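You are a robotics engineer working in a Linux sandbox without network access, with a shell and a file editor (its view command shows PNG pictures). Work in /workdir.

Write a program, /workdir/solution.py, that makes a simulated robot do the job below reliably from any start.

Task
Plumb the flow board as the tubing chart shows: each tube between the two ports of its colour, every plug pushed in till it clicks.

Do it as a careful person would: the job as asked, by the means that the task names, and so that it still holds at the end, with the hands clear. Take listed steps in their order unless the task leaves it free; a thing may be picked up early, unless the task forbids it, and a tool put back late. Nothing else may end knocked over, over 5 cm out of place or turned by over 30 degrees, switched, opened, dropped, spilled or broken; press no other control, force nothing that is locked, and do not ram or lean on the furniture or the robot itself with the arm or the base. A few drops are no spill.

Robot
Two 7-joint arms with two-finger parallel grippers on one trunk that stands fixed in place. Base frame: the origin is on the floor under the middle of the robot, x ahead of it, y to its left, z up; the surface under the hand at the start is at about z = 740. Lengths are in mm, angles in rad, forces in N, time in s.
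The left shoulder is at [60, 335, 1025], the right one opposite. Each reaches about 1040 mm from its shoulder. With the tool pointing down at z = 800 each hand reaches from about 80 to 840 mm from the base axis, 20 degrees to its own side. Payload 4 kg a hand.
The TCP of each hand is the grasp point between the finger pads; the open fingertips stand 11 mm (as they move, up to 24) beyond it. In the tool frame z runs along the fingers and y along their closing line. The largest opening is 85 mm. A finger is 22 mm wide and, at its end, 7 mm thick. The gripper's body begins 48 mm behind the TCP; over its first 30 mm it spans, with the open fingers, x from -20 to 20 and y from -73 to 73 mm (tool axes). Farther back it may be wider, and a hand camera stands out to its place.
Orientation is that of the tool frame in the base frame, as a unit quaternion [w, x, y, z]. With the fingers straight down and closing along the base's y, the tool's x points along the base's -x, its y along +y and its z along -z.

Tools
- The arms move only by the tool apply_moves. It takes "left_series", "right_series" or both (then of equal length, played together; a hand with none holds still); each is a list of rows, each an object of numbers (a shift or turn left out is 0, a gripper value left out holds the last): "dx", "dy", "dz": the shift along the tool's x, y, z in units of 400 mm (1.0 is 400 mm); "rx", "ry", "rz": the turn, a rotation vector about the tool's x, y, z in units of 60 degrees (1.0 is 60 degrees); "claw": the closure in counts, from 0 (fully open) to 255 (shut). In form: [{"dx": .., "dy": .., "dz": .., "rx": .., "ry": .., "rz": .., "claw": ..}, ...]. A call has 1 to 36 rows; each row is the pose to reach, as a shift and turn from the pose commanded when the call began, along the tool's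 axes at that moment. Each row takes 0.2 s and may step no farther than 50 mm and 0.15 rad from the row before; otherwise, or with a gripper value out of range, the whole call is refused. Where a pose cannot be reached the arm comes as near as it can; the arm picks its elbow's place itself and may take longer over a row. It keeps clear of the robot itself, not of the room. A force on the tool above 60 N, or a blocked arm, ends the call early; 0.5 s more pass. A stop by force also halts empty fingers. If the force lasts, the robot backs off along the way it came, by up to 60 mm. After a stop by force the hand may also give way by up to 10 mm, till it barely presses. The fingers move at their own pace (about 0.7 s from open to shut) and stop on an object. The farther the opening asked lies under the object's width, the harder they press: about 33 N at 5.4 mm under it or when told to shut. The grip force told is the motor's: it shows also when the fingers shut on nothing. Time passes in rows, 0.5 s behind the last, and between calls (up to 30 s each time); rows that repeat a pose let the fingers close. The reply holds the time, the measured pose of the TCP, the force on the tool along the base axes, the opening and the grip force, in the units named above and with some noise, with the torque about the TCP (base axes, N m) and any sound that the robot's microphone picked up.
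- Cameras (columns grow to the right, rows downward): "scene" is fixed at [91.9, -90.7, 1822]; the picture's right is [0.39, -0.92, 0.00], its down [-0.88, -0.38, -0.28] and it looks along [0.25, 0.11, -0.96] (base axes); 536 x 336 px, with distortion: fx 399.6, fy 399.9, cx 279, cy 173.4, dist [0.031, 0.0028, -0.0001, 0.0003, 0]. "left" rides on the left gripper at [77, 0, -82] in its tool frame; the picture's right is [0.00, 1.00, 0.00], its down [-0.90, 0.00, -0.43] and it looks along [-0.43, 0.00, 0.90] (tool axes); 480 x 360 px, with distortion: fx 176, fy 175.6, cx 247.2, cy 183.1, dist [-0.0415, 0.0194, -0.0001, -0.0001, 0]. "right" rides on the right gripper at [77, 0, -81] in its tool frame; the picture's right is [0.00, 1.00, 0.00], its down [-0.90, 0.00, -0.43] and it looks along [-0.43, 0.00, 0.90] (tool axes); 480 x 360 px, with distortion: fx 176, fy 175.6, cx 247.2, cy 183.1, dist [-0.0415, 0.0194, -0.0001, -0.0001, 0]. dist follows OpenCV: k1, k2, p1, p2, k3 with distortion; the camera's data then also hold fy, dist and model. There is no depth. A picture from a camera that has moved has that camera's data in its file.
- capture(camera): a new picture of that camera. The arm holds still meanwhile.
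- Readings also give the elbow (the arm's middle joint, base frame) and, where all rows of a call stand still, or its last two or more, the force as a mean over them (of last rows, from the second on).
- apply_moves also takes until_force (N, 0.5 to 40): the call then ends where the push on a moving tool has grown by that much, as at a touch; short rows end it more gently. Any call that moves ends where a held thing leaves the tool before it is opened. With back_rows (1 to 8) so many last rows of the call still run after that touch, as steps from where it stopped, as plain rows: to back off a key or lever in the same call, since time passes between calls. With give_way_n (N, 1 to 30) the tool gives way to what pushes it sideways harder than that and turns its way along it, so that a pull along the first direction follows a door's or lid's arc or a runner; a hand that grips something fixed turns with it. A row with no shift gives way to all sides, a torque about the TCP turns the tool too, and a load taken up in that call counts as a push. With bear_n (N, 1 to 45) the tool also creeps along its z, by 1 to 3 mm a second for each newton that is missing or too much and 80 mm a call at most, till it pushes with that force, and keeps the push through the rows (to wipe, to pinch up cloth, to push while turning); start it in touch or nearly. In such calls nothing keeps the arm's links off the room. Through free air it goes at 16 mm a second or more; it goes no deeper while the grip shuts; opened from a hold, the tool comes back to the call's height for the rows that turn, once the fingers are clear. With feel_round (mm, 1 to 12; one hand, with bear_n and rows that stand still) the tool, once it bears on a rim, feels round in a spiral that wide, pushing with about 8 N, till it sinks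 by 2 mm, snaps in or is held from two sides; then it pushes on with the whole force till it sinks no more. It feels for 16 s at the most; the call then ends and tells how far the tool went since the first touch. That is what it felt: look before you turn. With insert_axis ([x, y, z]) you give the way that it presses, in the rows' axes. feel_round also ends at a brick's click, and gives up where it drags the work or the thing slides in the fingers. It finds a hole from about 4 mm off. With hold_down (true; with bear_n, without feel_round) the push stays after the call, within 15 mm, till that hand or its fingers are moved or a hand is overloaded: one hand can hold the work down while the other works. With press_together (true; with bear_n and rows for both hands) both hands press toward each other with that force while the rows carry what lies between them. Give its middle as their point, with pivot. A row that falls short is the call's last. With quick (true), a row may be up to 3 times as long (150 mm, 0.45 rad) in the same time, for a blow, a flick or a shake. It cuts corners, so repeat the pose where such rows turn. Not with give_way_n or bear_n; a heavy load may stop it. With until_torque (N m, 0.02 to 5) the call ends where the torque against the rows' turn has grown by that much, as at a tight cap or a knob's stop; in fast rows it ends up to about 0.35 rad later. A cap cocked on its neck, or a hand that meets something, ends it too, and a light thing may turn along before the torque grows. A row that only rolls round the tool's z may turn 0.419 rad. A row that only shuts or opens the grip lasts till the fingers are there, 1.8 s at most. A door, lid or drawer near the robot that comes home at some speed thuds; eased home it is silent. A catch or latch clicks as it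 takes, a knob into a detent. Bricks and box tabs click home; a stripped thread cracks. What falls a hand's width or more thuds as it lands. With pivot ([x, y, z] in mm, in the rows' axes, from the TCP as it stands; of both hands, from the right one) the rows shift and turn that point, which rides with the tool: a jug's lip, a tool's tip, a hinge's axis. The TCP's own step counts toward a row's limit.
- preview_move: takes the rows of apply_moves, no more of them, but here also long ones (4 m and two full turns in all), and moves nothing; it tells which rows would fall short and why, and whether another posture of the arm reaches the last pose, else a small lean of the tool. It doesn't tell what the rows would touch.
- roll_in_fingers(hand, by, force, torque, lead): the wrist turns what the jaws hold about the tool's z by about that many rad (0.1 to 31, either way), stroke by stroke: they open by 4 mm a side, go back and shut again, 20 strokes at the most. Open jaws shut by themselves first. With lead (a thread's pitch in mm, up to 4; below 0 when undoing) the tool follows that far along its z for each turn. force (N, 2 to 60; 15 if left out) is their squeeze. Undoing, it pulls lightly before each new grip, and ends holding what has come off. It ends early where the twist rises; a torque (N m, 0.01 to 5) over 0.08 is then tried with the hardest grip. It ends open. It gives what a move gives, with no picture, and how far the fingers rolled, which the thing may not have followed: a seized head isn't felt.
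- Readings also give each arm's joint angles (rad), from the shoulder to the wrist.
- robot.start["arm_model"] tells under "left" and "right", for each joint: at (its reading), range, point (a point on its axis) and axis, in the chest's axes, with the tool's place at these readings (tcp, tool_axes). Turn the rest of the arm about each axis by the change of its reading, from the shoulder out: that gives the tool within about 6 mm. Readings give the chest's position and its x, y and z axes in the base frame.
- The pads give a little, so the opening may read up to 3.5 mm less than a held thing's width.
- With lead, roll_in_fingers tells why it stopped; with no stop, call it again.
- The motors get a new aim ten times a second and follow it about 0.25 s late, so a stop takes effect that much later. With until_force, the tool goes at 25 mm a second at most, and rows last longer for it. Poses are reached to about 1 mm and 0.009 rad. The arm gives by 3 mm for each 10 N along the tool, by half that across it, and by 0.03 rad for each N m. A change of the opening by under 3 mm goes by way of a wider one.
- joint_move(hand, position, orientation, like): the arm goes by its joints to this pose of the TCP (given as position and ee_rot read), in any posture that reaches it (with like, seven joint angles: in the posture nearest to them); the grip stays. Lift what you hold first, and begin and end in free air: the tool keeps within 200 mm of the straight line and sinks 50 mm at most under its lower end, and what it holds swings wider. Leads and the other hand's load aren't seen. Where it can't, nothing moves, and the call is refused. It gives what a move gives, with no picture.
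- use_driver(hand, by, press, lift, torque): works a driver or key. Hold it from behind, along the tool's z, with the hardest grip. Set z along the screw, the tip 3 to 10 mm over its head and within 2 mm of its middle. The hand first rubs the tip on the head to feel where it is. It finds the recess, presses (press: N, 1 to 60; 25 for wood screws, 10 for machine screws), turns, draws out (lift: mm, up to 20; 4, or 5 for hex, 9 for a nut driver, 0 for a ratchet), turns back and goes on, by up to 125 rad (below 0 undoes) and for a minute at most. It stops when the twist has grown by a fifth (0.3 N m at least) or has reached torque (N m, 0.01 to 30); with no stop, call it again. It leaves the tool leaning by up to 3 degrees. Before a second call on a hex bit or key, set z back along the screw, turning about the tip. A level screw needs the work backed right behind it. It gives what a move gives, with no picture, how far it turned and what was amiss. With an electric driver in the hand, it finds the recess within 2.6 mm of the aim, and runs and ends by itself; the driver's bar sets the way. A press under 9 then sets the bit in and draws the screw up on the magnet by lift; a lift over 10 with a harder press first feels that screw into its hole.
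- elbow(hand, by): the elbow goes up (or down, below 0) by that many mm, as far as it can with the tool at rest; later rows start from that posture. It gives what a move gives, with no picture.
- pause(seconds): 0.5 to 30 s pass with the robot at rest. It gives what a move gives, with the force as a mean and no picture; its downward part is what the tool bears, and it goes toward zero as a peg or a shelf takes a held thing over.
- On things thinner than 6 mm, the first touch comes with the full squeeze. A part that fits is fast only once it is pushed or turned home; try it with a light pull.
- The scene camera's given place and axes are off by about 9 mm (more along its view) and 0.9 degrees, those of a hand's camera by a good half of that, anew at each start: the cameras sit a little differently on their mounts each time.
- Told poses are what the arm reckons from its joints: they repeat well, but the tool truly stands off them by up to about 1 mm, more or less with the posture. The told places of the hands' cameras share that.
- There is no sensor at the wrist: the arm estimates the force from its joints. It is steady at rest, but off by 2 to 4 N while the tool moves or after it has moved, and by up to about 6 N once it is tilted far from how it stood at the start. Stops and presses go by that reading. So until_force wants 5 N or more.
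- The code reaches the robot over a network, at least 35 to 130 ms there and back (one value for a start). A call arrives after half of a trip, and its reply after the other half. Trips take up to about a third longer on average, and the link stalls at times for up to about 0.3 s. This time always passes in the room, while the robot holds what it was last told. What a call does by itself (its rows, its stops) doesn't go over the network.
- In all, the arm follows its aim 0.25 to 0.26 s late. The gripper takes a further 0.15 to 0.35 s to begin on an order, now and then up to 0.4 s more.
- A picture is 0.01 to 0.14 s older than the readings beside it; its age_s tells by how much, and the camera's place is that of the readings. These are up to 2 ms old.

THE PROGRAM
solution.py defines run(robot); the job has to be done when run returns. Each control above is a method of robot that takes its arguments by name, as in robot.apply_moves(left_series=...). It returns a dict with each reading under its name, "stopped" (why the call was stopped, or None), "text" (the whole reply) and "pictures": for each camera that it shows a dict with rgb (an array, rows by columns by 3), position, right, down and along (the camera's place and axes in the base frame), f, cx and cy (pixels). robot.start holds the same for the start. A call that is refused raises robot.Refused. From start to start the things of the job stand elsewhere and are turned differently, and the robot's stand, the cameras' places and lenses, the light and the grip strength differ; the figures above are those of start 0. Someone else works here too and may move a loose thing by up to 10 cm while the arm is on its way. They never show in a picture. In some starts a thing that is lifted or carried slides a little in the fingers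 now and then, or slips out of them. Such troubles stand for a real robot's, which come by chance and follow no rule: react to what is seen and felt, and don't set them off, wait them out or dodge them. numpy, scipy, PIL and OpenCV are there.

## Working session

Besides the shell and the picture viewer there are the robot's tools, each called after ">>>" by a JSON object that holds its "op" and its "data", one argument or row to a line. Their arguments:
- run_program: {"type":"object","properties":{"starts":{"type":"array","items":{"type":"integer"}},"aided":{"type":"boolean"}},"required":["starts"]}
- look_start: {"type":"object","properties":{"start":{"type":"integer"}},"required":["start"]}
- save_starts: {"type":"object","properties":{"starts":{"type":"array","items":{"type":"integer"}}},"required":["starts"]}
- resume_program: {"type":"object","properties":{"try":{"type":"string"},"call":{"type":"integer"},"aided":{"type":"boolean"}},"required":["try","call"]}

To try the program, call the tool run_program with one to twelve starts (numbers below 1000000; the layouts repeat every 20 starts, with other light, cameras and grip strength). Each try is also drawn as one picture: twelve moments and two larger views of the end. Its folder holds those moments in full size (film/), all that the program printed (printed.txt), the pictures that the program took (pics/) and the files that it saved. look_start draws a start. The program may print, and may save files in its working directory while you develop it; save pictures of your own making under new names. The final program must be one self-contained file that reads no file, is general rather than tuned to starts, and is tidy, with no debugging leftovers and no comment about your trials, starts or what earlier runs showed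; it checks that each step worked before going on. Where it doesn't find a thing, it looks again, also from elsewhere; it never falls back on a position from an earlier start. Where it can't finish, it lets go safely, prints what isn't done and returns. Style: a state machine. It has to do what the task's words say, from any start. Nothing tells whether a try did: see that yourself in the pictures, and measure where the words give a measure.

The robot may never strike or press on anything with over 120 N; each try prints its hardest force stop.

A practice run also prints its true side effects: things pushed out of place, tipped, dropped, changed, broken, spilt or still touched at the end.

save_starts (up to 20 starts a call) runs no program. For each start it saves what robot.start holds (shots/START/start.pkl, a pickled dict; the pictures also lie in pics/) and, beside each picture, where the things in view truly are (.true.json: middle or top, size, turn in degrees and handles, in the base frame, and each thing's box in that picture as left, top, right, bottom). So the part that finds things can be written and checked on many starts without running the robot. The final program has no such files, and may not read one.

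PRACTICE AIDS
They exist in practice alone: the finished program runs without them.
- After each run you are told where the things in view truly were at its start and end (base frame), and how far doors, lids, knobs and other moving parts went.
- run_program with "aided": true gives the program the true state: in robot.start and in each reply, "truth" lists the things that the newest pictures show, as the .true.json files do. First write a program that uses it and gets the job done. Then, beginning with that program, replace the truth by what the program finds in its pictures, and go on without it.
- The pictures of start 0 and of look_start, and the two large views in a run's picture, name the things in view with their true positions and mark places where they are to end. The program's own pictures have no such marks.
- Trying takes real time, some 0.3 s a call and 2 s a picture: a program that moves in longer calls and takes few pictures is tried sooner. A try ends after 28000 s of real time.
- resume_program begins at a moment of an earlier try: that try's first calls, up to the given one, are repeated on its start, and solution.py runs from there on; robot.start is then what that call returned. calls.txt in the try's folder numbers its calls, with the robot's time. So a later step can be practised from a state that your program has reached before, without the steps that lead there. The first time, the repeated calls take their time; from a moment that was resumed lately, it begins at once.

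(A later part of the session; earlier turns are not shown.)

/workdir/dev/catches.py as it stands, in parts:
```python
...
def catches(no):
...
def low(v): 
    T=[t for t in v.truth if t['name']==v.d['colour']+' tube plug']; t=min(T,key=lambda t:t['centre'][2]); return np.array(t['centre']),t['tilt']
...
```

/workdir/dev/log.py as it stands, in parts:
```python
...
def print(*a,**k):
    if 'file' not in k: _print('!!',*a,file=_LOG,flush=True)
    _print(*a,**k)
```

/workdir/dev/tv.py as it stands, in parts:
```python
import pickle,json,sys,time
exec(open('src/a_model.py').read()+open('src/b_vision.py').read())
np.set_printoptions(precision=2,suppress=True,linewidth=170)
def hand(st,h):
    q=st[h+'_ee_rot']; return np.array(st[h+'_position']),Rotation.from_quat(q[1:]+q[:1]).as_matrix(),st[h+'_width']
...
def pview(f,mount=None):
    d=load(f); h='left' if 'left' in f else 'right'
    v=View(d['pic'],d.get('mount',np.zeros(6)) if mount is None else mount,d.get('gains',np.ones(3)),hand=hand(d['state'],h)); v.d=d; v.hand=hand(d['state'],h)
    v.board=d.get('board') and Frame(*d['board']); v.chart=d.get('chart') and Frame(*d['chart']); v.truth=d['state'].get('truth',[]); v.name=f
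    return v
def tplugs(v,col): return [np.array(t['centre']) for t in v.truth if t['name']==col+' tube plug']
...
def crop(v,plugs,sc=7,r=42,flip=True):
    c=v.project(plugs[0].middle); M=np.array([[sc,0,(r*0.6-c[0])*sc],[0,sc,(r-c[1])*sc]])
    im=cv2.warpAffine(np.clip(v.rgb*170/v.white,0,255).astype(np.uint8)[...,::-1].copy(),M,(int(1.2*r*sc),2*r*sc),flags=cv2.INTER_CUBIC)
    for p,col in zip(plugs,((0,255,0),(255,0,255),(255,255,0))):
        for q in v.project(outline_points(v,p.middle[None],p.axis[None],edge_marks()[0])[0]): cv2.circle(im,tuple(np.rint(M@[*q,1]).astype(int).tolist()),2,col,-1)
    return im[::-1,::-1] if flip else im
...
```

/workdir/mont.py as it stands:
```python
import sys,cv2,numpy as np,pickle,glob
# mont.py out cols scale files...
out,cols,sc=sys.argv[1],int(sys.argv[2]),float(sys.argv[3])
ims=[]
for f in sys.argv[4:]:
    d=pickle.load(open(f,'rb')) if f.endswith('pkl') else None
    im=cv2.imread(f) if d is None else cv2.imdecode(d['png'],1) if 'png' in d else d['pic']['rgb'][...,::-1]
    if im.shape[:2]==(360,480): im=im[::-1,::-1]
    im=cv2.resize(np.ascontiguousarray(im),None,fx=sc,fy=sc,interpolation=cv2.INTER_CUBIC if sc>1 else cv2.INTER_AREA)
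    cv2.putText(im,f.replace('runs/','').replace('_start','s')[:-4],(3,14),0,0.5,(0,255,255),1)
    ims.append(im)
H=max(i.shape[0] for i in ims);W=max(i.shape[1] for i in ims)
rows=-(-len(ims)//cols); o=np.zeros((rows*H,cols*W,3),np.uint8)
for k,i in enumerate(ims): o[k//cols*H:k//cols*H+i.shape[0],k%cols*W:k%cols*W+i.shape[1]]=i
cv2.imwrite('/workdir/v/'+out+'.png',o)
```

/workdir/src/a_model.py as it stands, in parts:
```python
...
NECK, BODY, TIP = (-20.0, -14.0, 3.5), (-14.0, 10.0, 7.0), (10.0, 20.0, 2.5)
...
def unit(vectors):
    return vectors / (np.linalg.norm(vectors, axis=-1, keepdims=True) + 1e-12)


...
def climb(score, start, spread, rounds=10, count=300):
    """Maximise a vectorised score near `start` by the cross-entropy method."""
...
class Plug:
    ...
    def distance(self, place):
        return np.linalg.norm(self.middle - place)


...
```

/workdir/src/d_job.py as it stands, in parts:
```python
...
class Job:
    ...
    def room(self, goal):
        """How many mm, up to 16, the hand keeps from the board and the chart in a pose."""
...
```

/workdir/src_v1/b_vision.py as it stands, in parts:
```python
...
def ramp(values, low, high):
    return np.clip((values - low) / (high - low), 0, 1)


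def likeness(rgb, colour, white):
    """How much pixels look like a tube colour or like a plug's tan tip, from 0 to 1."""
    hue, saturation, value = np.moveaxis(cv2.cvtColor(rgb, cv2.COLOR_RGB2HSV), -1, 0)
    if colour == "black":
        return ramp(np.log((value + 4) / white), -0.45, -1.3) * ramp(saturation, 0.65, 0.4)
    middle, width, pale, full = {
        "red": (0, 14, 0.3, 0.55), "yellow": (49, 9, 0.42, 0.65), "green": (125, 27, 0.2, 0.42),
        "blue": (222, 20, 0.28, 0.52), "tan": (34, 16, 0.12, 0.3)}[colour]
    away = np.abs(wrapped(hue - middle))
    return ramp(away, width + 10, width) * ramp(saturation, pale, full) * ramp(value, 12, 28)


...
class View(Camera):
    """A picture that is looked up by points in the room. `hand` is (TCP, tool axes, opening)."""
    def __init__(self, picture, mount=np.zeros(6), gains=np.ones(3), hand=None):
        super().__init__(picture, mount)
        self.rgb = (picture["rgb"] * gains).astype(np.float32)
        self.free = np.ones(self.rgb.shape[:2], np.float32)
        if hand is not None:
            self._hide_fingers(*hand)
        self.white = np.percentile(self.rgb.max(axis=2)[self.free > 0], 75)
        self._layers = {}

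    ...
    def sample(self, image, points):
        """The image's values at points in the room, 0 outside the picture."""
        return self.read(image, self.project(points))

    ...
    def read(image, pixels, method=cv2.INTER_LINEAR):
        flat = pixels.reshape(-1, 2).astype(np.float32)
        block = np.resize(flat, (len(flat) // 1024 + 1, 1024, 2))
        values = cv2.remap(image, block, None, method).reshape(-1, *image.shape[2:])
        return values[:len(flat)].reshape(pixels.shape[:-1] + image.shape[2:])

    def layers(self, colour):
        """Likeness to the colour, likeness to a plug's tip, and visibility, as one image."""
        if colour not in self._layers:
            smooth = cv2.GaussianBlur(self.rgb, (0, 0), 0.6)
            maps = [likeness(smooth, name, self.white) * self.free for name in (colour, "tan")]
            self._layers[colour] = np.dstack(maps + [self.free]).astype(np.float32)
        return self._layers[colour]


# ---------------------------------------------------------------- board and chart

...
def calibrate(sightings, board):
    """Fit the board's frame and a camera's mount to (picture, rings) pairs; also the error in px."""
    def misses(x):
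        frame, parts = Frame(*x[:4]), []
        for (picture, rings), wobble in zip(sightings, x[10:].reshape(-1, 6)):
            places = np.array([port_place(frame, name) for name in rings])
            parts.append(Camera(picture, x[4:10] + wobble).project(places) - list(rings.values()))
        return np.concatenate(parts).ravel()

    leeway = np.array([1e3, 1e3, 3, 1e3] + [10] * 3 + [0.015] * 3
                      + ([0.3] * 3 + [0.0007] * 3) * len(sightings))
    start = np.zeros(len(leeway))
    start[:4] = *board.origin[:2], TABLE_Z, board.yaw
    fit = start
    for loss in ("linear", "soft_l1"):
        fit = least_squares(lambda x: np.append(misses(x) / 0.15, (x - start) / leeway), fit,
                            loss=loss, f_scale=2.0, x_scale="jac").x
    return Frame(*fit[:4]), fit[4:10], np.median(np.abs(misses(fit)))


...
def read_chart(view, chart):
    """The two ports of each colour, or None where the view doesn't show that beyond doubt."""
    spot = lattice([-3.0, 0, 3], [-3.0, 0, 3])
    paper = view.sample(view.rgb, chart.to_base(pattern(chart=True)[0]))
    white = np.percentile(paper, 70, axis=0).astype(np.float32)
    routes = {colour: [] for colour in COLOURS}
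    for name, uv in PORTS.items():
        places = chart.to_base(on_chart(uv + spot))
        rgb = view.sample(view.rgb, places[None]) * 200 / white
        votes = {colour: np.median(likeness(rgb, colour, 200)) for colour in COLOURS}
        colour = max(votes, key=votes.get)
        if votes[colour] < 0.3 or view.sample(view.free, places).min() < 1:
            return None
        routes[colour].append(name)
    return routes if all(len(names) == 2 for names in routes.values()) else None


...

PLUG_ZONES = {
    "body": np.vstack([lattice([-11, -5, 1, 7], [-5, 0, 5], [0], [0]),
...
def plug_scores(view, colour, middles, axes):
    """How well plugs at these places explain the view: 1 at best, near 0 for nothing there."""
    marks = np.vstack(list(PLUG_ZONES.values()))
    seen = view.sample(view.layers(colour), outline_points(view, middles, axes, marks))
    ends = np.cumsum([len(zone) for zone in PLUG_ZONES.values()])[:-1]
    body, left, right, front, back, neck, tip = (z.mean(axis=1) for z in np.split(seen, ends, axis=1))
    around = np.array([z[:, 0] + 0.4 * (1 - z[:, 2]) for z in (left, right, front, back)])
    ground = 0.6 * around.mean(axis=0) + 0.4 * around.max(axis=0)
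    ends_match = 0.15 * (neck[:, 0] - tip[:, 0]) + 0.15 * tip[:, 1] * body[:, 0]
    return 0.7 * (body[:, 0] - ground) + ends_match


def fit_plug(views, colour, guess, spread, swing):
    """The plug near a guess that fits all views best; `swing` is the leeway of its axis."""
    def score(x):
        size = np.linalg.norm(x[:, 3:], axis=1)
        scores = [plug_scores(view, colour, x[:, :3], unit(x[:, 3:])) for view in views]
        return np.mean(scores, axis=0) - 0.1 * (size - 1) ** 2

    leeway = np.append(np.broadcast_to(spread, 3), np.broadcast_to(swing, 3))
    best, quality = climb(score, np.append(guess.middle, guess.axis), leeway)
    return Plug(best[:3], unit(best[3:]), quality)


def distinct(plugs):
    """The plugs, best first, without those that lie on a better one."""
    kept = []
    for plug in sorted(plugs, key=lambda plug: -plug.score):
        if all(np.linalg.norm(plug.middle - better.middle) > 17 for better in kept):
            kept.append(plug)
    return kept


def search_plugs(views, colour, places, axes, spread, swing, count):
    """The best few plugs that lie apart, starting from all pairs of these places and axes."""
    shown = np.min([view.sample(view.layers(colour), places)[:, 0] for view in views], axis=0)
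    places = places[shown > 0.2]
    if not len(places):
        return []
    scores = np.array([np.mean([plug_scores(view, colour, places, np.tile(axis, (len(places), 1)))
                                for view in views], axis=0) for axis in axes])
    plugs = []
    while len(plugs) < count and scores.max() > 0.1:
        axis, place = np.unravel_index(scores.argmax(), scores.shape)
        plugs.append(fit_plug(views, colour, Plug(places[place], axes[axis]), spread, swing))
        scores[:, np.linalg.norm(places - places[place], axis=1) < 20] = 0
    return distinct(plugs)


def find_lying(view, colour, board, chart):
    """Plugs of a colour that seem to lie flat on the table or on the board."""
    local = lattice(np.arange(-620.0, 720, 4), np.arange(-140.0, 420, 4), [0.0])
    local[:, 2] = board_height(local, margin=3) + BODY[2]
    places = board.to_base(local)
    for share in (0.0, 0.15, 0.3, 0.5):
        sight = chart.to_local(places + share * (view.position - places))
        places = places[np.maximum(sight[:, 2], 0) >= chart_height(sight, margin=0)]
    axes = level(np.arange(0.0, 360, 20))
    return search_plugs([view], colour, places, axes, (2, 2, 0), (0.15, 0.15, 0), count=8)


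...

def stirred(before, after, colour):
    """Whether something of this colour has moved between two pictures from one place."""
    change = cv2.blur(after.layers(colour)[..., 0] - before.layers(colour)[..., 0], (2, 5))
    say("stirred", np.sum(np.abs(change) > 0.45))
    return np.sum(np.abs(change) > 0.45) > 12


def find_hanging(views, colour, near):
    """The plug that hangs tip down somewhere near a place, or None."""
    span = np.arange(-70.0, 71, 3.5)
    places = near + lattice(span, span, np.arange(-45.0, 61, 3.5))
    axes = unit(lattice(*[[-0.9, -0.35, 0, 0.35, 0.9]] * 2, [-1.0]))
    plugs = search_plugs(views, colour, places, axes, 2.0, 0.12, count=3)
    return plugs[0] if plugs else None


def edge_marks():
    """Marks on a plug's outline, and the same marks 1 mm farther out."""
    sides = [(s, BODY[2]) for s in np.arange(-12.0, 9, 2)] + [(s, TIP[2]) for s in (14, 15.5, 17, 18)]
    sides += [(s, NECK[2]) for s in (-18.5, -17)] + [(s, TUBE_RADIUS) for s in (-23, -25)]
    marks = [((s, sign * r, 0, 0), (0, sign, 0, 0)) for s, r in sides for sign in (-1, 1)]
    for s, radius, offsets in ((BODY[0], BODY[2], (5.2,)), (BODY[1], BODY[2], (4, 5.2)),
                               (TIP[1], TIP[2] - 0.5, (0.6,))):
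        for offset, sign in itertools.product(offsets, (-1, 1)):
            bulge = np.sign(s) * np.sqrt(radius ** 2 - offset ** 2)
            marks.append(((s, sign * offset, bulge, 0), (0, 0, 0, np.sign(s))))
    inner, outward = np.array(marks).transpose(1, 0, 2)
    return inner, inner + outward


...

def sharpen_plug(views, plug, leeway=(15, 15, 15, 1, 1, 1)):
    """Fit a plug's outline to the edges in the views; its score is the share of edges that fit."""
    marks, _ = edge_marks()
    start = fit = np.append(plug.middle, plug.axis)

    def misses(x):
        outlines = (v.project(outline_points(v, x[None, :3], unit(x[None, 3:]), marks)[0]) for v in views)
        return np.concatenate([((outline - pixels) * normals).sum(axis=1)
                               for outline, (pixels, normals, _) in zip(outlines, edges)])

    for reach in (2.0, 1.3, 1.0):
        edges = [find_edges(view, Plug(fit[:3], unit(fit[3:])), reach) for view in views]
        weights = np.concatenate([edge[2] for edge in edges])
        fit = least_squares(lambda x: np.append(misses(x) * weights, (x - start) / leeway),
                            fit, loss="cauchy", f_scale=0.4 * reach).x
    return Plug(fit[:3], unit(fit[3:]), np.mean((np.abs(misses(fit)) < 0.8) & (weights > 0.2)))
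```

View /workdir/v/a.png

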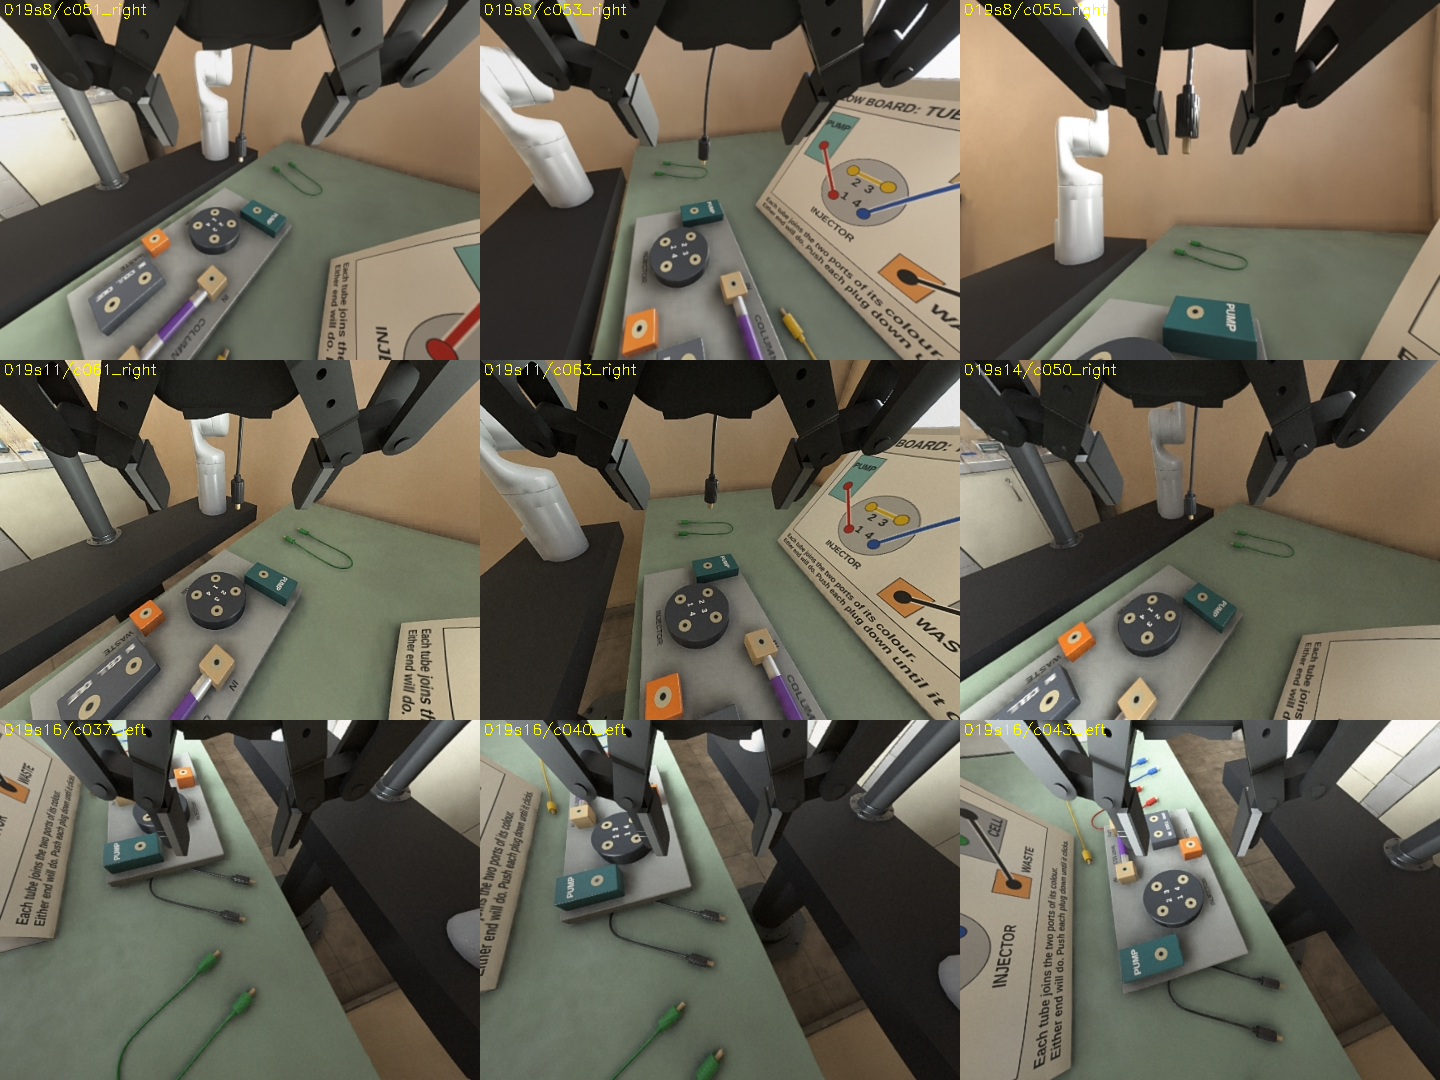

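```bash
cd /workdir && python - <<'E'
s=open('src/b_vision.py').read()
s=s.replace('''def likeness(rgb, colour, white):
    """How much pixels look like a tube colour or like a plug's tan tip, from 0 to 1."""''','''def likeness(rgb, colour, ground):
    """How much pixels look like a tube colour or like a plug's tan tip, from 0 to 1.

    Black is what is darker than the ground, which is given as a brightness.
    """''')
s=s.replace('''ramp(np.log((value + 4) / white), -0.45, -1.3) * ramp(saturation, 0.65, 0.4)''','''ramp(np.log((ground + 8) / (value + 8)), 0.2, 0.7) * ramp(saturation, 0.55, 0.35)''')
s=s.replace('''        self.white = np.percentile(self.rgb.max(axis=2)[self.free > 0], 75)
''','')
a=s.index('    def layers(self'); b=s.index('# ---------------------------------------------------------------- board and chart')
s=s[:a]+'''    def layers(self, colour, near):
        """Likeness to the colour, likeness to a plug's tip, and visibility, for plugs near a place."""
        width = 2 * BODY[2] * self.focal / max(np.linalg.norm(near - self.position), 100)
        size = 7 + 6 * int(width / 4)
        if (colour, size) not in self._layers:
            smooth = cv2.GaussianBlur(self.rgb, (0, 0), 0.6)
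            ground = cv2.morphologyEx(smooth.max(axis=2), cv2.MORPH_CLOSE,
                                      cv2.getStructuringElement(cv2.MORPH_ELLIPSE, (size, size)))
            maps = [likeness(smooth, name, ground) * self.free for name in (colour, "tan")]
            self._layers[colour, size] = np.dstack(maps + [self.free]).astype(np.float32)
        return self._layers[colour, size]

    def shows(self, colour, points):
        """The layers' values at points in the room."""
        return self.sample(self.layers(colour, points.reshape(-1, 3).mean(axis=0)), points)


'''+s[b:]
s=s.replace("view.sample(view.layers(colour), ","view.shows(colour, ")
s=s.replace("likeness(rgb, colour, 200)","likeness(rgb, colour, 130)")
s=s.replace('''def stirred(before, after, colour):''','''def stirred(before, after, colour, near):''').replace("after.layers(colour)[..., 0] - before.layers(colour)[..., 0]","(after.layers(colour, near) - before.layers(colour, near))[..., 0]")
open('src/b_vision.py','w').write(s)
E
sed -i 's/v.rgb\*170\/v.white/v.rgb*170\/np.percentile(v.rgb,80)/' dev/tv.py
cat > dev/lying.py <<'E'
exec(open('dev/tv.py').read())
from multiprocessing import Pool
col=sys.argv[1]
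def one(f):
    v=pview(f); T=tplugs(v,col)
    if not v.chart or v.d['step']!='PICK_UP' or v.d['plug'] or not T or max(t[2] for t in T)>790 or min(np.linalg.norm((t-v.position)[:2]) for t in T)>250: return
    P=find_lying(v,col,v.board,v.chart)
    S=[sharpen_plug([v],p,(15,15,1,1,1,.05)) for p in P]
    ok=[min(p.distance(t) for t in T)<6 for p in P]
    return '%s z%.0f T %s F %s'%(f[5:-4],v.position[2],*[' '.join('%.2f/%.2f'%(p.score,s.score) for p,s,o in [z for z in zip(P,S,ok) if z[2]==w][:3]) for w in (True,False)])
with Pool(2) as p: print('\n'.join(x for x in p.map(one,sorted(sum((glob.glob(g) for g in sys.argv[2:]),[]))) if x))
E
python dev/lying.py black 'runs/017*/c03[45]*' 'runs/019*/c0[34]*'
```

```text
017_start0/c034_left z1145 T 0.70/1.00 0.64/0.96 F 0.66/0.65 0.51/0.67 0.50/0.59
017_start12/c034_left z1155 T 0.76/0.98 0.72/1.00 F 0.58/0.65 0.52/0.48 0.47/0.52
017_start14/c034_left z1152 T 0.60/0.87 0.58/0.85 F 0.65/0.61 0.38/0.41 0.36/0.63
017_start16/c034_left z1150 T 0.64/0.98 0.63/1.00 F 0.64/0.65 0.55/0.59 0.54/0.61
017_start3/c034_left z1154 T 0.80/1.00 0.76/1.00 F 0.59/0.43 0.55/0.57 0.45/0.63
017_start5/c034_left z1149 T 0.81/1.00 0.79/1.00 F 0.66/0.50 0.48/0.48 0.44/0.65
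019_start0/c035_left z1144 T 0.67/1.00 0.65/1.00 F 0.69/0.61 0.50/0.67 0.50/0.61
019_start0/c038_left z992 T 0.77/1.00 0.75/0.98 F 0.47/0.35 0.39/0.43 0.38/0.39
019_start0/c041_left z924 T 0.43/0.57 F 0.38/0.20 0.37/0.30 0.34/0.37
019_start11/c034_left z1153 T 0.69/1.00 0.45/1.00 F 0.70/0.70 0.50/0.54 0.46/0.52
019_start11/c037_left z1001 T 0.82/0.91 0.65/0.89 F 0.50/0.33 0.35/0.30 0.35/0.35
019_start11/c040_left z936 T 0.70/0.96 F 0.41/0.59 0.40/0.39 0.39/0.37
019_start14/c034_left z1152 T 0.61/0.98 0.55/0.87 F 0.64/0.70 0.39/0.50 0.37/0.57
019_start14/c037_left z1000 T 0.79/0.78 0.72/0.96 F 0.39/0.43 0.31/0.35 0.29/0.26
019_start14/c040_left z934 T  F 0.43/0.50 0.36/0.37 0.33/0.35
019_start16/c034_left z1149 T 0.71/1.00 0.70/1.00 F 0.57/0.76 0.52/0.50 0.46/0.63
019_start16/c037_left z998 T 0.52/0.89 F 0.52/0.54 0.51/0.52 0.43/0.63
019_start16/c040_left z998 T 0.60/0.96 F 0.52/0.54 0.52/0.41 0.50/0.46
019_start16/c043_left z1043 T 0.49/1.00 F 0.45/0.30 0.39/0.78 0.38/0.74
019_start16/c047_left z947 T 0.77/0.85 0.61/0.78 F 0.58/0.50 0.57/0.28 0.54/0.57
019_start5/c034_left z1149 T 0.81/1.00 0.81/1.00 F 0.69/0.70 0.48/0.41 0.48/0.54
019_start5/c037_left z998 T 0.90/0.91 0.83/0.96 F 0.55/0.72 0.53/0.74 0.36/0.22
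019_start5/c042_left z901 T 0.90/0.93 0.81/0.48 F 0.39/0.43 0.34/0.37 0.34/0.28
019_start8/c035_left z1155 T 0.61/0.98 0.59/0.96 F 0.65/0.54 0.42/0.30 0.39/0.59
019_start8/c038_left z1003 T 0.82/0.98 0.81/1.00 F 0.40/0.50 0.32/0.24 0.30/0.33
019_start8/c041_left z935 T  F 0.57/0.50 0.35/0.35 0.21/0.15
```

```bash
cd /workdir && python mont.py a 3 1.0 runs/019_start0/c041* runs/019_start14/c040* runs/019_start14/c101*
```

```text
(no output)
```

View /workdir/v/a.png

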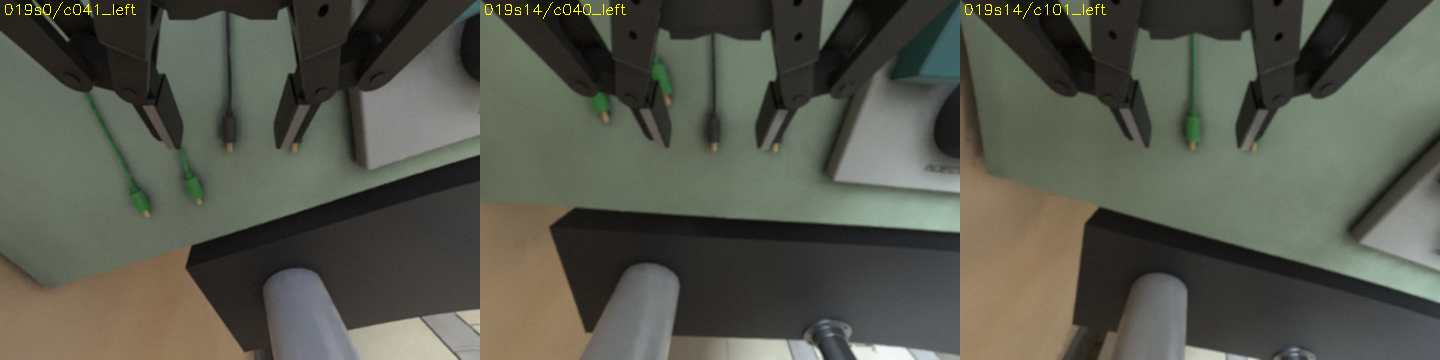

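```bash
cd /workdir && python - <<'E'
s=open('src/b_vision.py').read()
s=s.replace('''    def layers(self, colour, near):
        """Likeness to the colour, likeness to a plug's tip, and visibility, for plugs near a place."""
        width = 2 * BODY[2] * self.focal / max(np.linalg.norm(near - self.position), 100)
''','''    def layers(self, colour, distance):
        """Likeness to the colour, likeness to a plug's tip, and visibility, for plugs this far away."""
        width = 2 * BODY[2] * self.focal / max(distance, 100)
''').replace('''        return self.sample(self.layers(colour, points.reshape(-1, 3).mean(axis=0)), points)''','''        distance = np.linalg.norm(points.reshape(-1, 3)[::20] - self.position, axis=1).min()
        return self.sample(self.layers(colour, distance), points)''')
s=s.replace("def stirred(before, after, colour, near):","def stirred(before, after, colour):").replace("layers(colour, near)","layers(colour, 170)")
# move the edge fit ahead of the searches
a=s.index('def edge_marks'); tail=s[a:].rstrip()+'\n\n\n'; s=s[:a].rstrip()+'\n'
a=s.index('def distinct'); s=s[:a]+tail+s[a:]
a=s.index('def search_plugs'); b=s.index('def find_lying')
s=s[:a]+'''def search_plugs(views, colour, places, axes, leeway, count):
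    """The best few plugs that lie apart, starting from all pairs of these places and axes."""
    shown = np.min([view.shows(colour, places)[:, 0] for view in views], axis=0)
    places = places[shown > 0.2]
    if not len(places):
        return []
    scores = np.array([np.mean([plug_scores(view, colour, places, np.tile(axis, (len(places), 1)))
                                for view in views], axis=0) for axis in axes])
    plugs = []
    while len(plugs) < count and scores.max() > 0.1:
        axis, place = np.unravel_index(scores.argmax(), scores.shape)
        plugs.append(fit_plug(views, colour, Plug(places[place], axes[axis]), leeway))
        scores[:, np.linalg.norm(places - places[place], axis=1) < 20] = 0
    return distinct(plugs)


'''+s[b:]
a=s.index('def fit_plug'); b=s.index('def edge_marks')
s=s[:a]+s[b:]
a=s.index('def distinct')
s=s[:a]+'''def fit_plug(views, colour, guess, leeway):
    """The plug near a guess that fits the views' colours and edges best.

    `leeway` tells how far its middle and its axis may be from the guess.
    """
    def score(x):
        size = np.linalg.norm(x[:, 3:], axis=1)
        scores = [plug_scores(view, colour, x[:, :3], unit(x[:, 3:])) for view in views]
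        return np.mean(scores, axis=0) - 0.1 * (size - 1) ** 2

    best, by_colour = climb(score, np.append(guess.middle, guess.axis), leeway)
    starts = (Plug(best[:3], unit(best[3:])), Plug(best[:3], guess.axis))
    plug = max((sharpen_plug(views, start, leeway) for start in starts), key=lambda plug: plug.score)
    return Plug(plug.middle, plug.axis, np.sqrt(max(by_colour, 0)) * plug.score ** 2)


'''+s[a:]
s=s.replace("def sharpen_plug(views, plug, leeway=(15, 15, 15, 1, 1, 1)):","def sharpen_plug(views, plug, leeway):")
s=s.replace("(x - start) / leeway),\n                            fit, loss=\"cauchy\"","0.2 * (x - start) / leeway),\n                            fit, loss=\"cauchy\"")
s=s.replace("(2, 2, 0), (0.15, 0.15, 0), count=8)","LYING, count=10)").replace("2.0, 0.12, count=3)","FREE, count=3)")
s=s.replace('''PLUG_ZONES = {''','''# How far the middle and the axis of a plug may be from a guess.
LYING, FREE = (2, 2, 0.2, 0.15, 0.15, 0.004), (2.5, 2.5, 2.5, 0.12, 0.12, 0.12)
SHIFTED = (5, 5, 2, 0.008, 0.008, 0.008)
PLUG_ZONES = {''')
s=s.replace("np.arange(-45.0, 61, 3.5)","np.arange(-50.0, 61, 3.5)")
open('src/b_vision.py','w').write(s)
s=open('dev/lying.py').read()
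s=s.replace("    S=[sharpen_plug([v],p,(15,15,1,1,1,.05)) for p in P]\n","").replace("'%.2f/%.2f'%(p.score,s.score) for p,s,o in [z for z in zip(P,S,ok) if z[2]==w][:3]","'%.2f'%p.score for p,o in [z for z in zip(P,ok) if z[1]==w][:2]").replace("'\\n'.join","' | '.join").replace("f[5:-4]","f[14:-4].replace('_left','').replace('_right','')")
open('dev/lying.py','w').write(s)
E
time python dev/lying.py black 'runs/017*/c03[45]*' 'runs/019*/c0[34]*'; for c in green blue red yellow; do python dev/lying.py $c 'runs/019*/c03[45]*'; done
cat > /tmp/a.py <<'E'
import sys; sys.argv=sys.argv[:1]
exec(open('dev/catches.py').read())
for run in sorted(glob.glob(f'runs/019_*')):
    L=open(run+'/log.txt').read().split('\n'); caps=[]
    for i,l in enumerate(L):
        m=re.search(r'capture (c\d+_\w+)',l)
        if m: caps.append(m.group(1))
        if l.startswith('   # fit'):
            vs=[pview(f'{run}/{c}.pkl') for c in caps[-2:]]; col=vs[0].d['colour']; t=min(tplugs(vs[1],col),key=lambda t:np.linalg.norm(t-vs[1].hand[0]))
            p=min(find_lying(vs[0],col,vs[0].board,vs[0].chart),key=lambda p:p.distance(t))
            a=fit_plug(vs,col,p,LYING); b=fit_plug(vs,col,p,FREE)
            print(run[14:],col,'%.2f'%a.score,a.middle-t,'%.2f'%a.axis[2],'| %.2f'%b.score,b.middle-t,'%.2f'%b.axis[2])
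for run,fs,(m,a,m2,a2),held in catches('019'):
    vs=[pview(f) for f in fs]; col=vs[0].d['colour']; t=[low(v) for v in vs]
    if col!='black': continue
    p=find_hanging(vs[:2],col,np.array([t[1][0][0],np.sign(t[1][0][1])*50,985])); n=fit_plug(vs[2:3],col,p,SHIFTED)
    print(fs[2][14:],'%.2f'%p.score,p.middle-t[1][0],p.axis,t[1][1],'%.2f'%n.score,n.middle-t[2][0])
E
python /tmp/a.py | sed 's/  */ /g'
```

```text
0/c034 z1145 T 0.84 0.77 F 0.42 0.35 | 12/c034 z1155 T 0.85 0.84 F 0.43 0.33 | 14/c034 z1152 T 0.62 0.55 F 0.32 0.27 | 16/c034 z1150 T 0.80 0.79 F 0.42 0.36 | 3/c034 z1154 T 0.90 0.87 F 0.38 0.35 | 5/c034 z1149 T 0.90 0.89 F 0.32 0.24 | 0/c035 z1144 T 0.82 0.81 F 0.36 0.35 | 0/c038 z992 T 0.88 0.83 F 0.12 0.11 | 0/c041 z924 T 0.70 F 0.11 0.11 | 11/c034 z1153 T 0.83 0.67 F 0.42 0.23 | 11/c037 z1001 T 0.75 0.67 F 0.20 0.12 | 11/c040 z936 T 0.76 F 0.22 0.13 | 14/c034 z1152 T 0.75 0.59 F 0.41 0.34 | 14/c037 z1000 T 0.78 0.54 F 0.19 0.19 | 14/c040 z934 T 0.47 F 0.10 0.09 | 16/c034 z1149 T 0.84 0.80 F 0.41 0.35 | 16/c037 z998 T 0.63 0.57 F 0.21 0.19 | 16/c040 z998 T 0.74 F 0.31 0.22 | 16/c043 z1043 T 0.70 0.45 F 0.39 0.35 | 16/c047 z947 T 0.70 0.48 F 0.32 0.31 | 5/c034 z1149 T 0.90 0.90 F 0.37 0.32 | 5/c037 z998 T 0.83 0.79 F 0.37 0.34 | 5/c042 z901 T 0.83 0.65 F 0.12 0.12 | 8/c035 z1155 T 0.75 0.70 F 0.29 0.25 | 8/c038 z1003 T 0.90 0.86 F 0.18 0.12 | 8/c041 z935 T 0.85 F 0.20 0.10
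0/c035 z1144 T 0.71 0.54 F  | 11/c034 z1153 T 0.83 0.71 F 0.05 | 14/c034 z1152 T 0.61 0.45 F  | 16/c034 z1149 T 0.76 0.74 F 0.15 0.13 | 5/c034 z1149 T 0.71 0.63 F  | 8/c035 z1155 T 0.69 0.57 F 
11/c035 z1156 T 0.84 0.80 F 0.08 0.05 | 14/c035 z1153 T 0.86 0.86 F 0.15 0.11 | 16/c035 z1162 T 0.88 0.76 F 0.13 0.06 | 5/c035 z1156 T 0.89 0.76 F 0.03 0.02
11/c035 z1156 T 0.93 0.92 F 0.05 0.05 | 14/c035 z1153 T 0.76 0.74 F 0.16 0.12 | 16/c035 z1162 T 0.88 0.88 F 0.17 | 5/c035 z1156 T 0.86 0.78 F 0.14
11/c035 z1156 T 0.88 0.68 F  | 14/c035 z1153 T 0.74 0.71 F  | 16/c035 z1162 T 0.70 0.59 F  | 5/c035 z1156 T 0.67 0.60 F 
0 black 0.67 [-0.25 0.21 1.67] -0.01 | 0.69 [-0.24 0.25 2. ] -0.01
0 green 0.78 [-0.78 -0.94 -0.34] -0.00 | 0.78 [-0.82 -0.94 -0.42] -0.06
0 blue 0.89 [ 1.66 0.04 -0.19] -0.00 | 0.89 [ 1.56 0.03 -1.11] -0.01
11 black 0.77 [-1.78 0.6 -0.83] -0.00 | 0.76 [-1.86 0.55 -1.27] 0.04
11 green 0.90 [-1.15 -0.01 -1.79] 0.00 | 0.86 [-1.25 -0.09 -2.47] 0.01
11 blue 0.90 [-0.41 1.06 -1.98] -0.00 | 0.90 [-0.38 1.08 -2.01] -0.00
14 black 0.58 [ 0.8 -0.75 -1.88] -0.00 | 0.55 [ 0.71 -0.75 -2.09] 0.02
14 green 0.50 [ 0.82 -0.17 -0.45] 0.03 | 0.46 [-0.11 -0.38 -4.61] 0.44
16 black 0.70 [0.58 0.2 0.1 ] 0.01 | 0.69 [ 0.32 0.36 -0.16] -0.02
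5 black 0.78 [0.04 1.27 0.39] 0.01 | 0.76 [0.03 1.27 0.33] -0.00
5 green 0.62 [-0.15 1.01 0.39] 0.01 | 0.62 [-0.47 1.12 -0. ] -0.10
5 blue 0.85 [ 0.24 -0.5 0.31] 0.01 | 0.83 [ 0.29 -0.51 0.65] 0.01
8 black 0.85 [-0.21 -0.91 -0.42] -0.01 | 0.85 [-0.18 -0.89 -0.16] 0.02
8 green 0.62 [ 0.36 -1.37 -0.86] 0.01 | 0.65 [ 0.35 -1.31 -0.68] 0.05
8 blue 0.94 [0.33 0.6 0.23] 0.02 | 0.92 [0.32 0.59 0.25] -0.01
0/c057_right.pkl 0.80 [ 1.33 -0.82 0.72] [-0.05 0.04 -1. ] 6 0.96 [ 1.32 -1.89 0.74]
11/c056_right.pkl 0.66 [-0.76 0.01 -0.24] [-0.04 0.1 -0.99] 6 0.92 [-0.23 -0.02 0.32]
11/c065_right.pkl 0.75 [-0.82 0.25 -0.05] [-0.05 0.09 -0.99] 6 0.09 [18.84 -3.38 3.75]
11/c074_right.pkl 0.88 [-0.38 0.13 0.92] [-0.08 0.07 -0.99] 7 0.96 [0.15 0.52 0.4 ]
14/c054_right.pkl 0.43 [-0.57 0.98 0.11] [-0.06 0.21 -0.98] 7 0.57 [-4.94 13.97 4.05]
14/c063_right.pkl 0.91 [-0.11 1.56 0.52] [-0.07 0.09 -0.99] 7 0.91 [-0.19 1.65 0.45]
5/c057_right.pkl 0.66 [-0.08 0.09 0.24] [-0.05 0.04 -1. ] 6 0.87 [-0.22 0.98 0.45]
5/c074_left.pkl 0.80 [0.48 1.42 0.57] [-0.37 0.18 -0.91] 26 0.83 [0.26 1.76 0.71]
8/c055_right.pkl 0.28 [ 4.06 20.85 -13.41] [-0.04 0.42 -0.91] 7 0.10 [-0.28 0.74 -9.15]
8/c064_right.pkl 0.72 [ 0.15 -0.54 0.32] [-0.05 0.07 -1. ] 7 0.05 [20.08 -1.82 3.91]
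8/c075_right.pkl 0.34 [-0.01 -3.87 2.04] [-0.05 0.06 -1. ] 7 0.91 [1.3 1.27 0.02]
real	0m13.953s
user	0m25.610s
sys	0m0.197s
```

```bash
cd /workdir && cat > /tmp/a.py <<'E'
exec(open('dev/tv.py').read())
R=[]
for f in sorted(glob.glob('runs/01[79]_*/c*.pkl')):
    v=pview(f)
    if not v.d.get('plug') or v.d['plug'][1][0]<0: continue
    col=v.d['colour']; P,A,w=v.hand; m,a=v.d['plug']
    if m[2]>24: a=np.array([.67,0,.74])
    p=Plug(P+A@m,A@a); t=min(tplugs(v,col),key=lambda t:np.linalg.norm(t-P))
    v2=View(v.picture,v.d['mount'],v.d['gains'])
    def e(q): d=(q.middle-t)@A; return np.array([d@a,d[0]*a[2]-d[2]*a[0]])
    q=fit_plug([v],col,p,(3,3,3,.008,.008,.008)); q2=fit_plug([v2],col,p,(3,3,3,.008,.008,.008)); q3=sharpen_plug([v2],p,(1,1,1,.008,.008,.008))
    R.append([*e(p),*e(q),*e(q2),*e(q3)])
    if np.abs(R[-1]).max()>3: print(f[5:-4],col[:3],e(p).round(1),'%.2f'%q.score,e(q).round(1),'%.2f'%q2.score,e(q2).round(1),'%.2f'%q3.score,e(q3).round(1))
print(len(R),np.median(R,0),np.median(np.abs(R),0),np.percentile(np.abs(R),90,axis=0))
E
python /tmp/a.py | sed 's/  */ /g' | tail -32
```

```text
019_start14/c069_left bla [-1. 1.6] 0.09 [-0.9 -1. ] 0.61 [-0.2 -3.3] 0.83 [-0.4 -2.5]
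019_start14/c076_left bla [-0.5 0.6] 0.16 [-0.3 -1.2] 0.60 [ 0.7 -5.5] 0.74 [ 0.1 -3. ]
019_start14/c083_right bla [-0.6 -1.1] 0.15 [-0.8 2. ] 0.52 [-4.9 12.3] 0.80 [-2.6 6.6]
019_start14/c106_left gre [0.6 1.5] 0.18 [ 0.7 -5.7] 0.61 [ 1. -6.8] 0.85 [ 0.7 -5.7]
019_start14/c130_right gre [ 0.1 -0.6] 0.16 [ 2.5 -6.7] 0.49 [ 0.3 -1.1] 0.67 [ 0.2 -1.1]
019_start14/c146_left gre [-9.7 6.3] 0.04 [-0.1 -0.1] 0.20 [ 0.3 -0.8] 0.48 [-14.7 11.6]
019_start14/c149_left gre [-9.6 5.6] 0.10 [-0.9 -2.2] 0.25 [-1.8 -0.7] 0.57 [-14.5 12.4]
019_start14/c155_left gre [-8.2 6.5] 0.04 [-3.1 12.3] 0.16 [-4.8 14.9] 0.50 [-8.8 6.7]
019_start5/c060_right bla [-0.6 -0.1] 0.12 [-0.3 -1.8] 0.61 [ 1.8 -7.6] 0.67 [-0.8 -0.4]
019_start5/c077_left bla [-1. 3.8] 0.17 [0.8 0.2] 0.42 [ 1.6 -3.6] 0.80 [ 0.9 -0.8]
019_start5/c080_left bla [-1.3 3.3] 0.10 [-0.1 7.1] 0.48 [-0.1 -0.2] 0.83 [-0.1 -0.5]
019_start5/c086_left bla [-1.5 3.3] 0.17 [-0.3 1.7] 0.47 [-4.1 16.9] 0.74 [-0.3 1.1]
019_start5/c095_right bla [ 0.3 -0.8] 0.11 [ 0.2 -1.8] 0.60 [ 3.1 -10.1] 0.80 [ 0.1 -1.2]
019_start5/c117_left gre [-0.3 1.6] 0.16 [ 1.7 -1.9] 0.80 [ 2.1 -3. ] 0.93 [ 2. -2.6]
019_start5/c131_right gre [-1. 0.2] 0.11 [ 2. -8.6] 0.72 [ 2.1 -8.9] 0.80 [-0.8 -1. ]
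019_start5/c146_right gre [-0.6 -0.2] 0.10 [ 2.5 -8.4] 0.72 [ 3. -10.1] 0.80 [ 2.5 -8.9]
019_start5/c182_left blu [0.2 0.7] 0.23 [-0. 0.5] 0.75 [ 2.8 -5.9] 0.83 [-0.1 0.5]
019_start5/c199_right blu [-2.8 1. ] 0.15 [ 0.4 -2.6] 0.68 [ 1.2 -7.1] 0.74 [-2.9 9.9]
019_start5/c214_right blu [-3.2 1.5] 0.21 [-0.1 -2.3] 0.72 [ 0.6 -5.5] 0.63 [-2.5 7.8]
019_start5/c220_right blu [-2.9 2. ] 0.18 [ 0.3 -0.4] 0.52 [0. 0.5] 0.67 [-2.7 10.4]
019_start8/c046_left bla [-0.3 0.4] 0.14 [ 1.1 -6. ] 0.57 [ 2.4 -10.5] 0.78 [ 2.3 -12.2]
019_start8/c081_left bla [0.1 0. ] 0.07 [0.7 1.6] 0.36 [0.4 2. ] 0.67 [ 1.2 -5.2]
019_start8/c092_right bla [ 0.3 -1.6] 0.11 [-1.9 3.9] 0.41 [ 3.4 -8.7] 0.67 [-3.4 8.2]
019_start8/c115_left gre [-0.8 -0.1] 0.14 [-1.1 -0.1] 0.56 [ 2. -9.2] 0.65 [-0.5 -2. ]
019_start8/c129_right gre [-0.4 -0.3] 0.15 [ 2.7 -7.4] 0.64 [ 2.6 -7.3] 0.70 [-0.4 -0.6]
019_start8/c132_left gre [-1.1 0.1] 0.08 [ 1.1 -3.3] 0.54 [ 2. -11.6] 0.83 [ 1.7 -6.3]
019_start8/c138_left gre [-1.2 0. ] 0.12 [ 0.8 -5.2] 0.35 [ 1.1 -6.2] 0.70 [ 0.8 -5.3]
019_start8/c147_right gre [-0.3 -0.7] 0.16 [ 3.6 -9.2] 0.69 [ 3.8 -9.6] 0.65 [-2.9 4.6]
019_start8/c181_left blu [-0.1 -0.5] 0.11 [ 1.9 -5.7] 0.60 [ 2.4 -7.3] 0.67 [ 0. -0.8]
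019_start8/c198_right blu [-3. 2.2] 0.17 [ 1.4 -5.9] 0.56 [ 1.6 -6.1] 0.67 [-1.5 4.3]
019_start8/c201_left blu [-0.3 -0.6] 0.12 [ 2.6 -9.3] 0.45 [ 2.3 -8.5] 0.61 [-3.1 5.9]
83 [-0.56 0.13 0.74 -2.48 0.95 -4.43 -0.2 -0.86] [0.84 0.66 0.9 2.61 1.43 5.63 1.1 2.56] [ 2.87 3.21 3.18 9.14 3.9 10.01 3.47 9.78]
```

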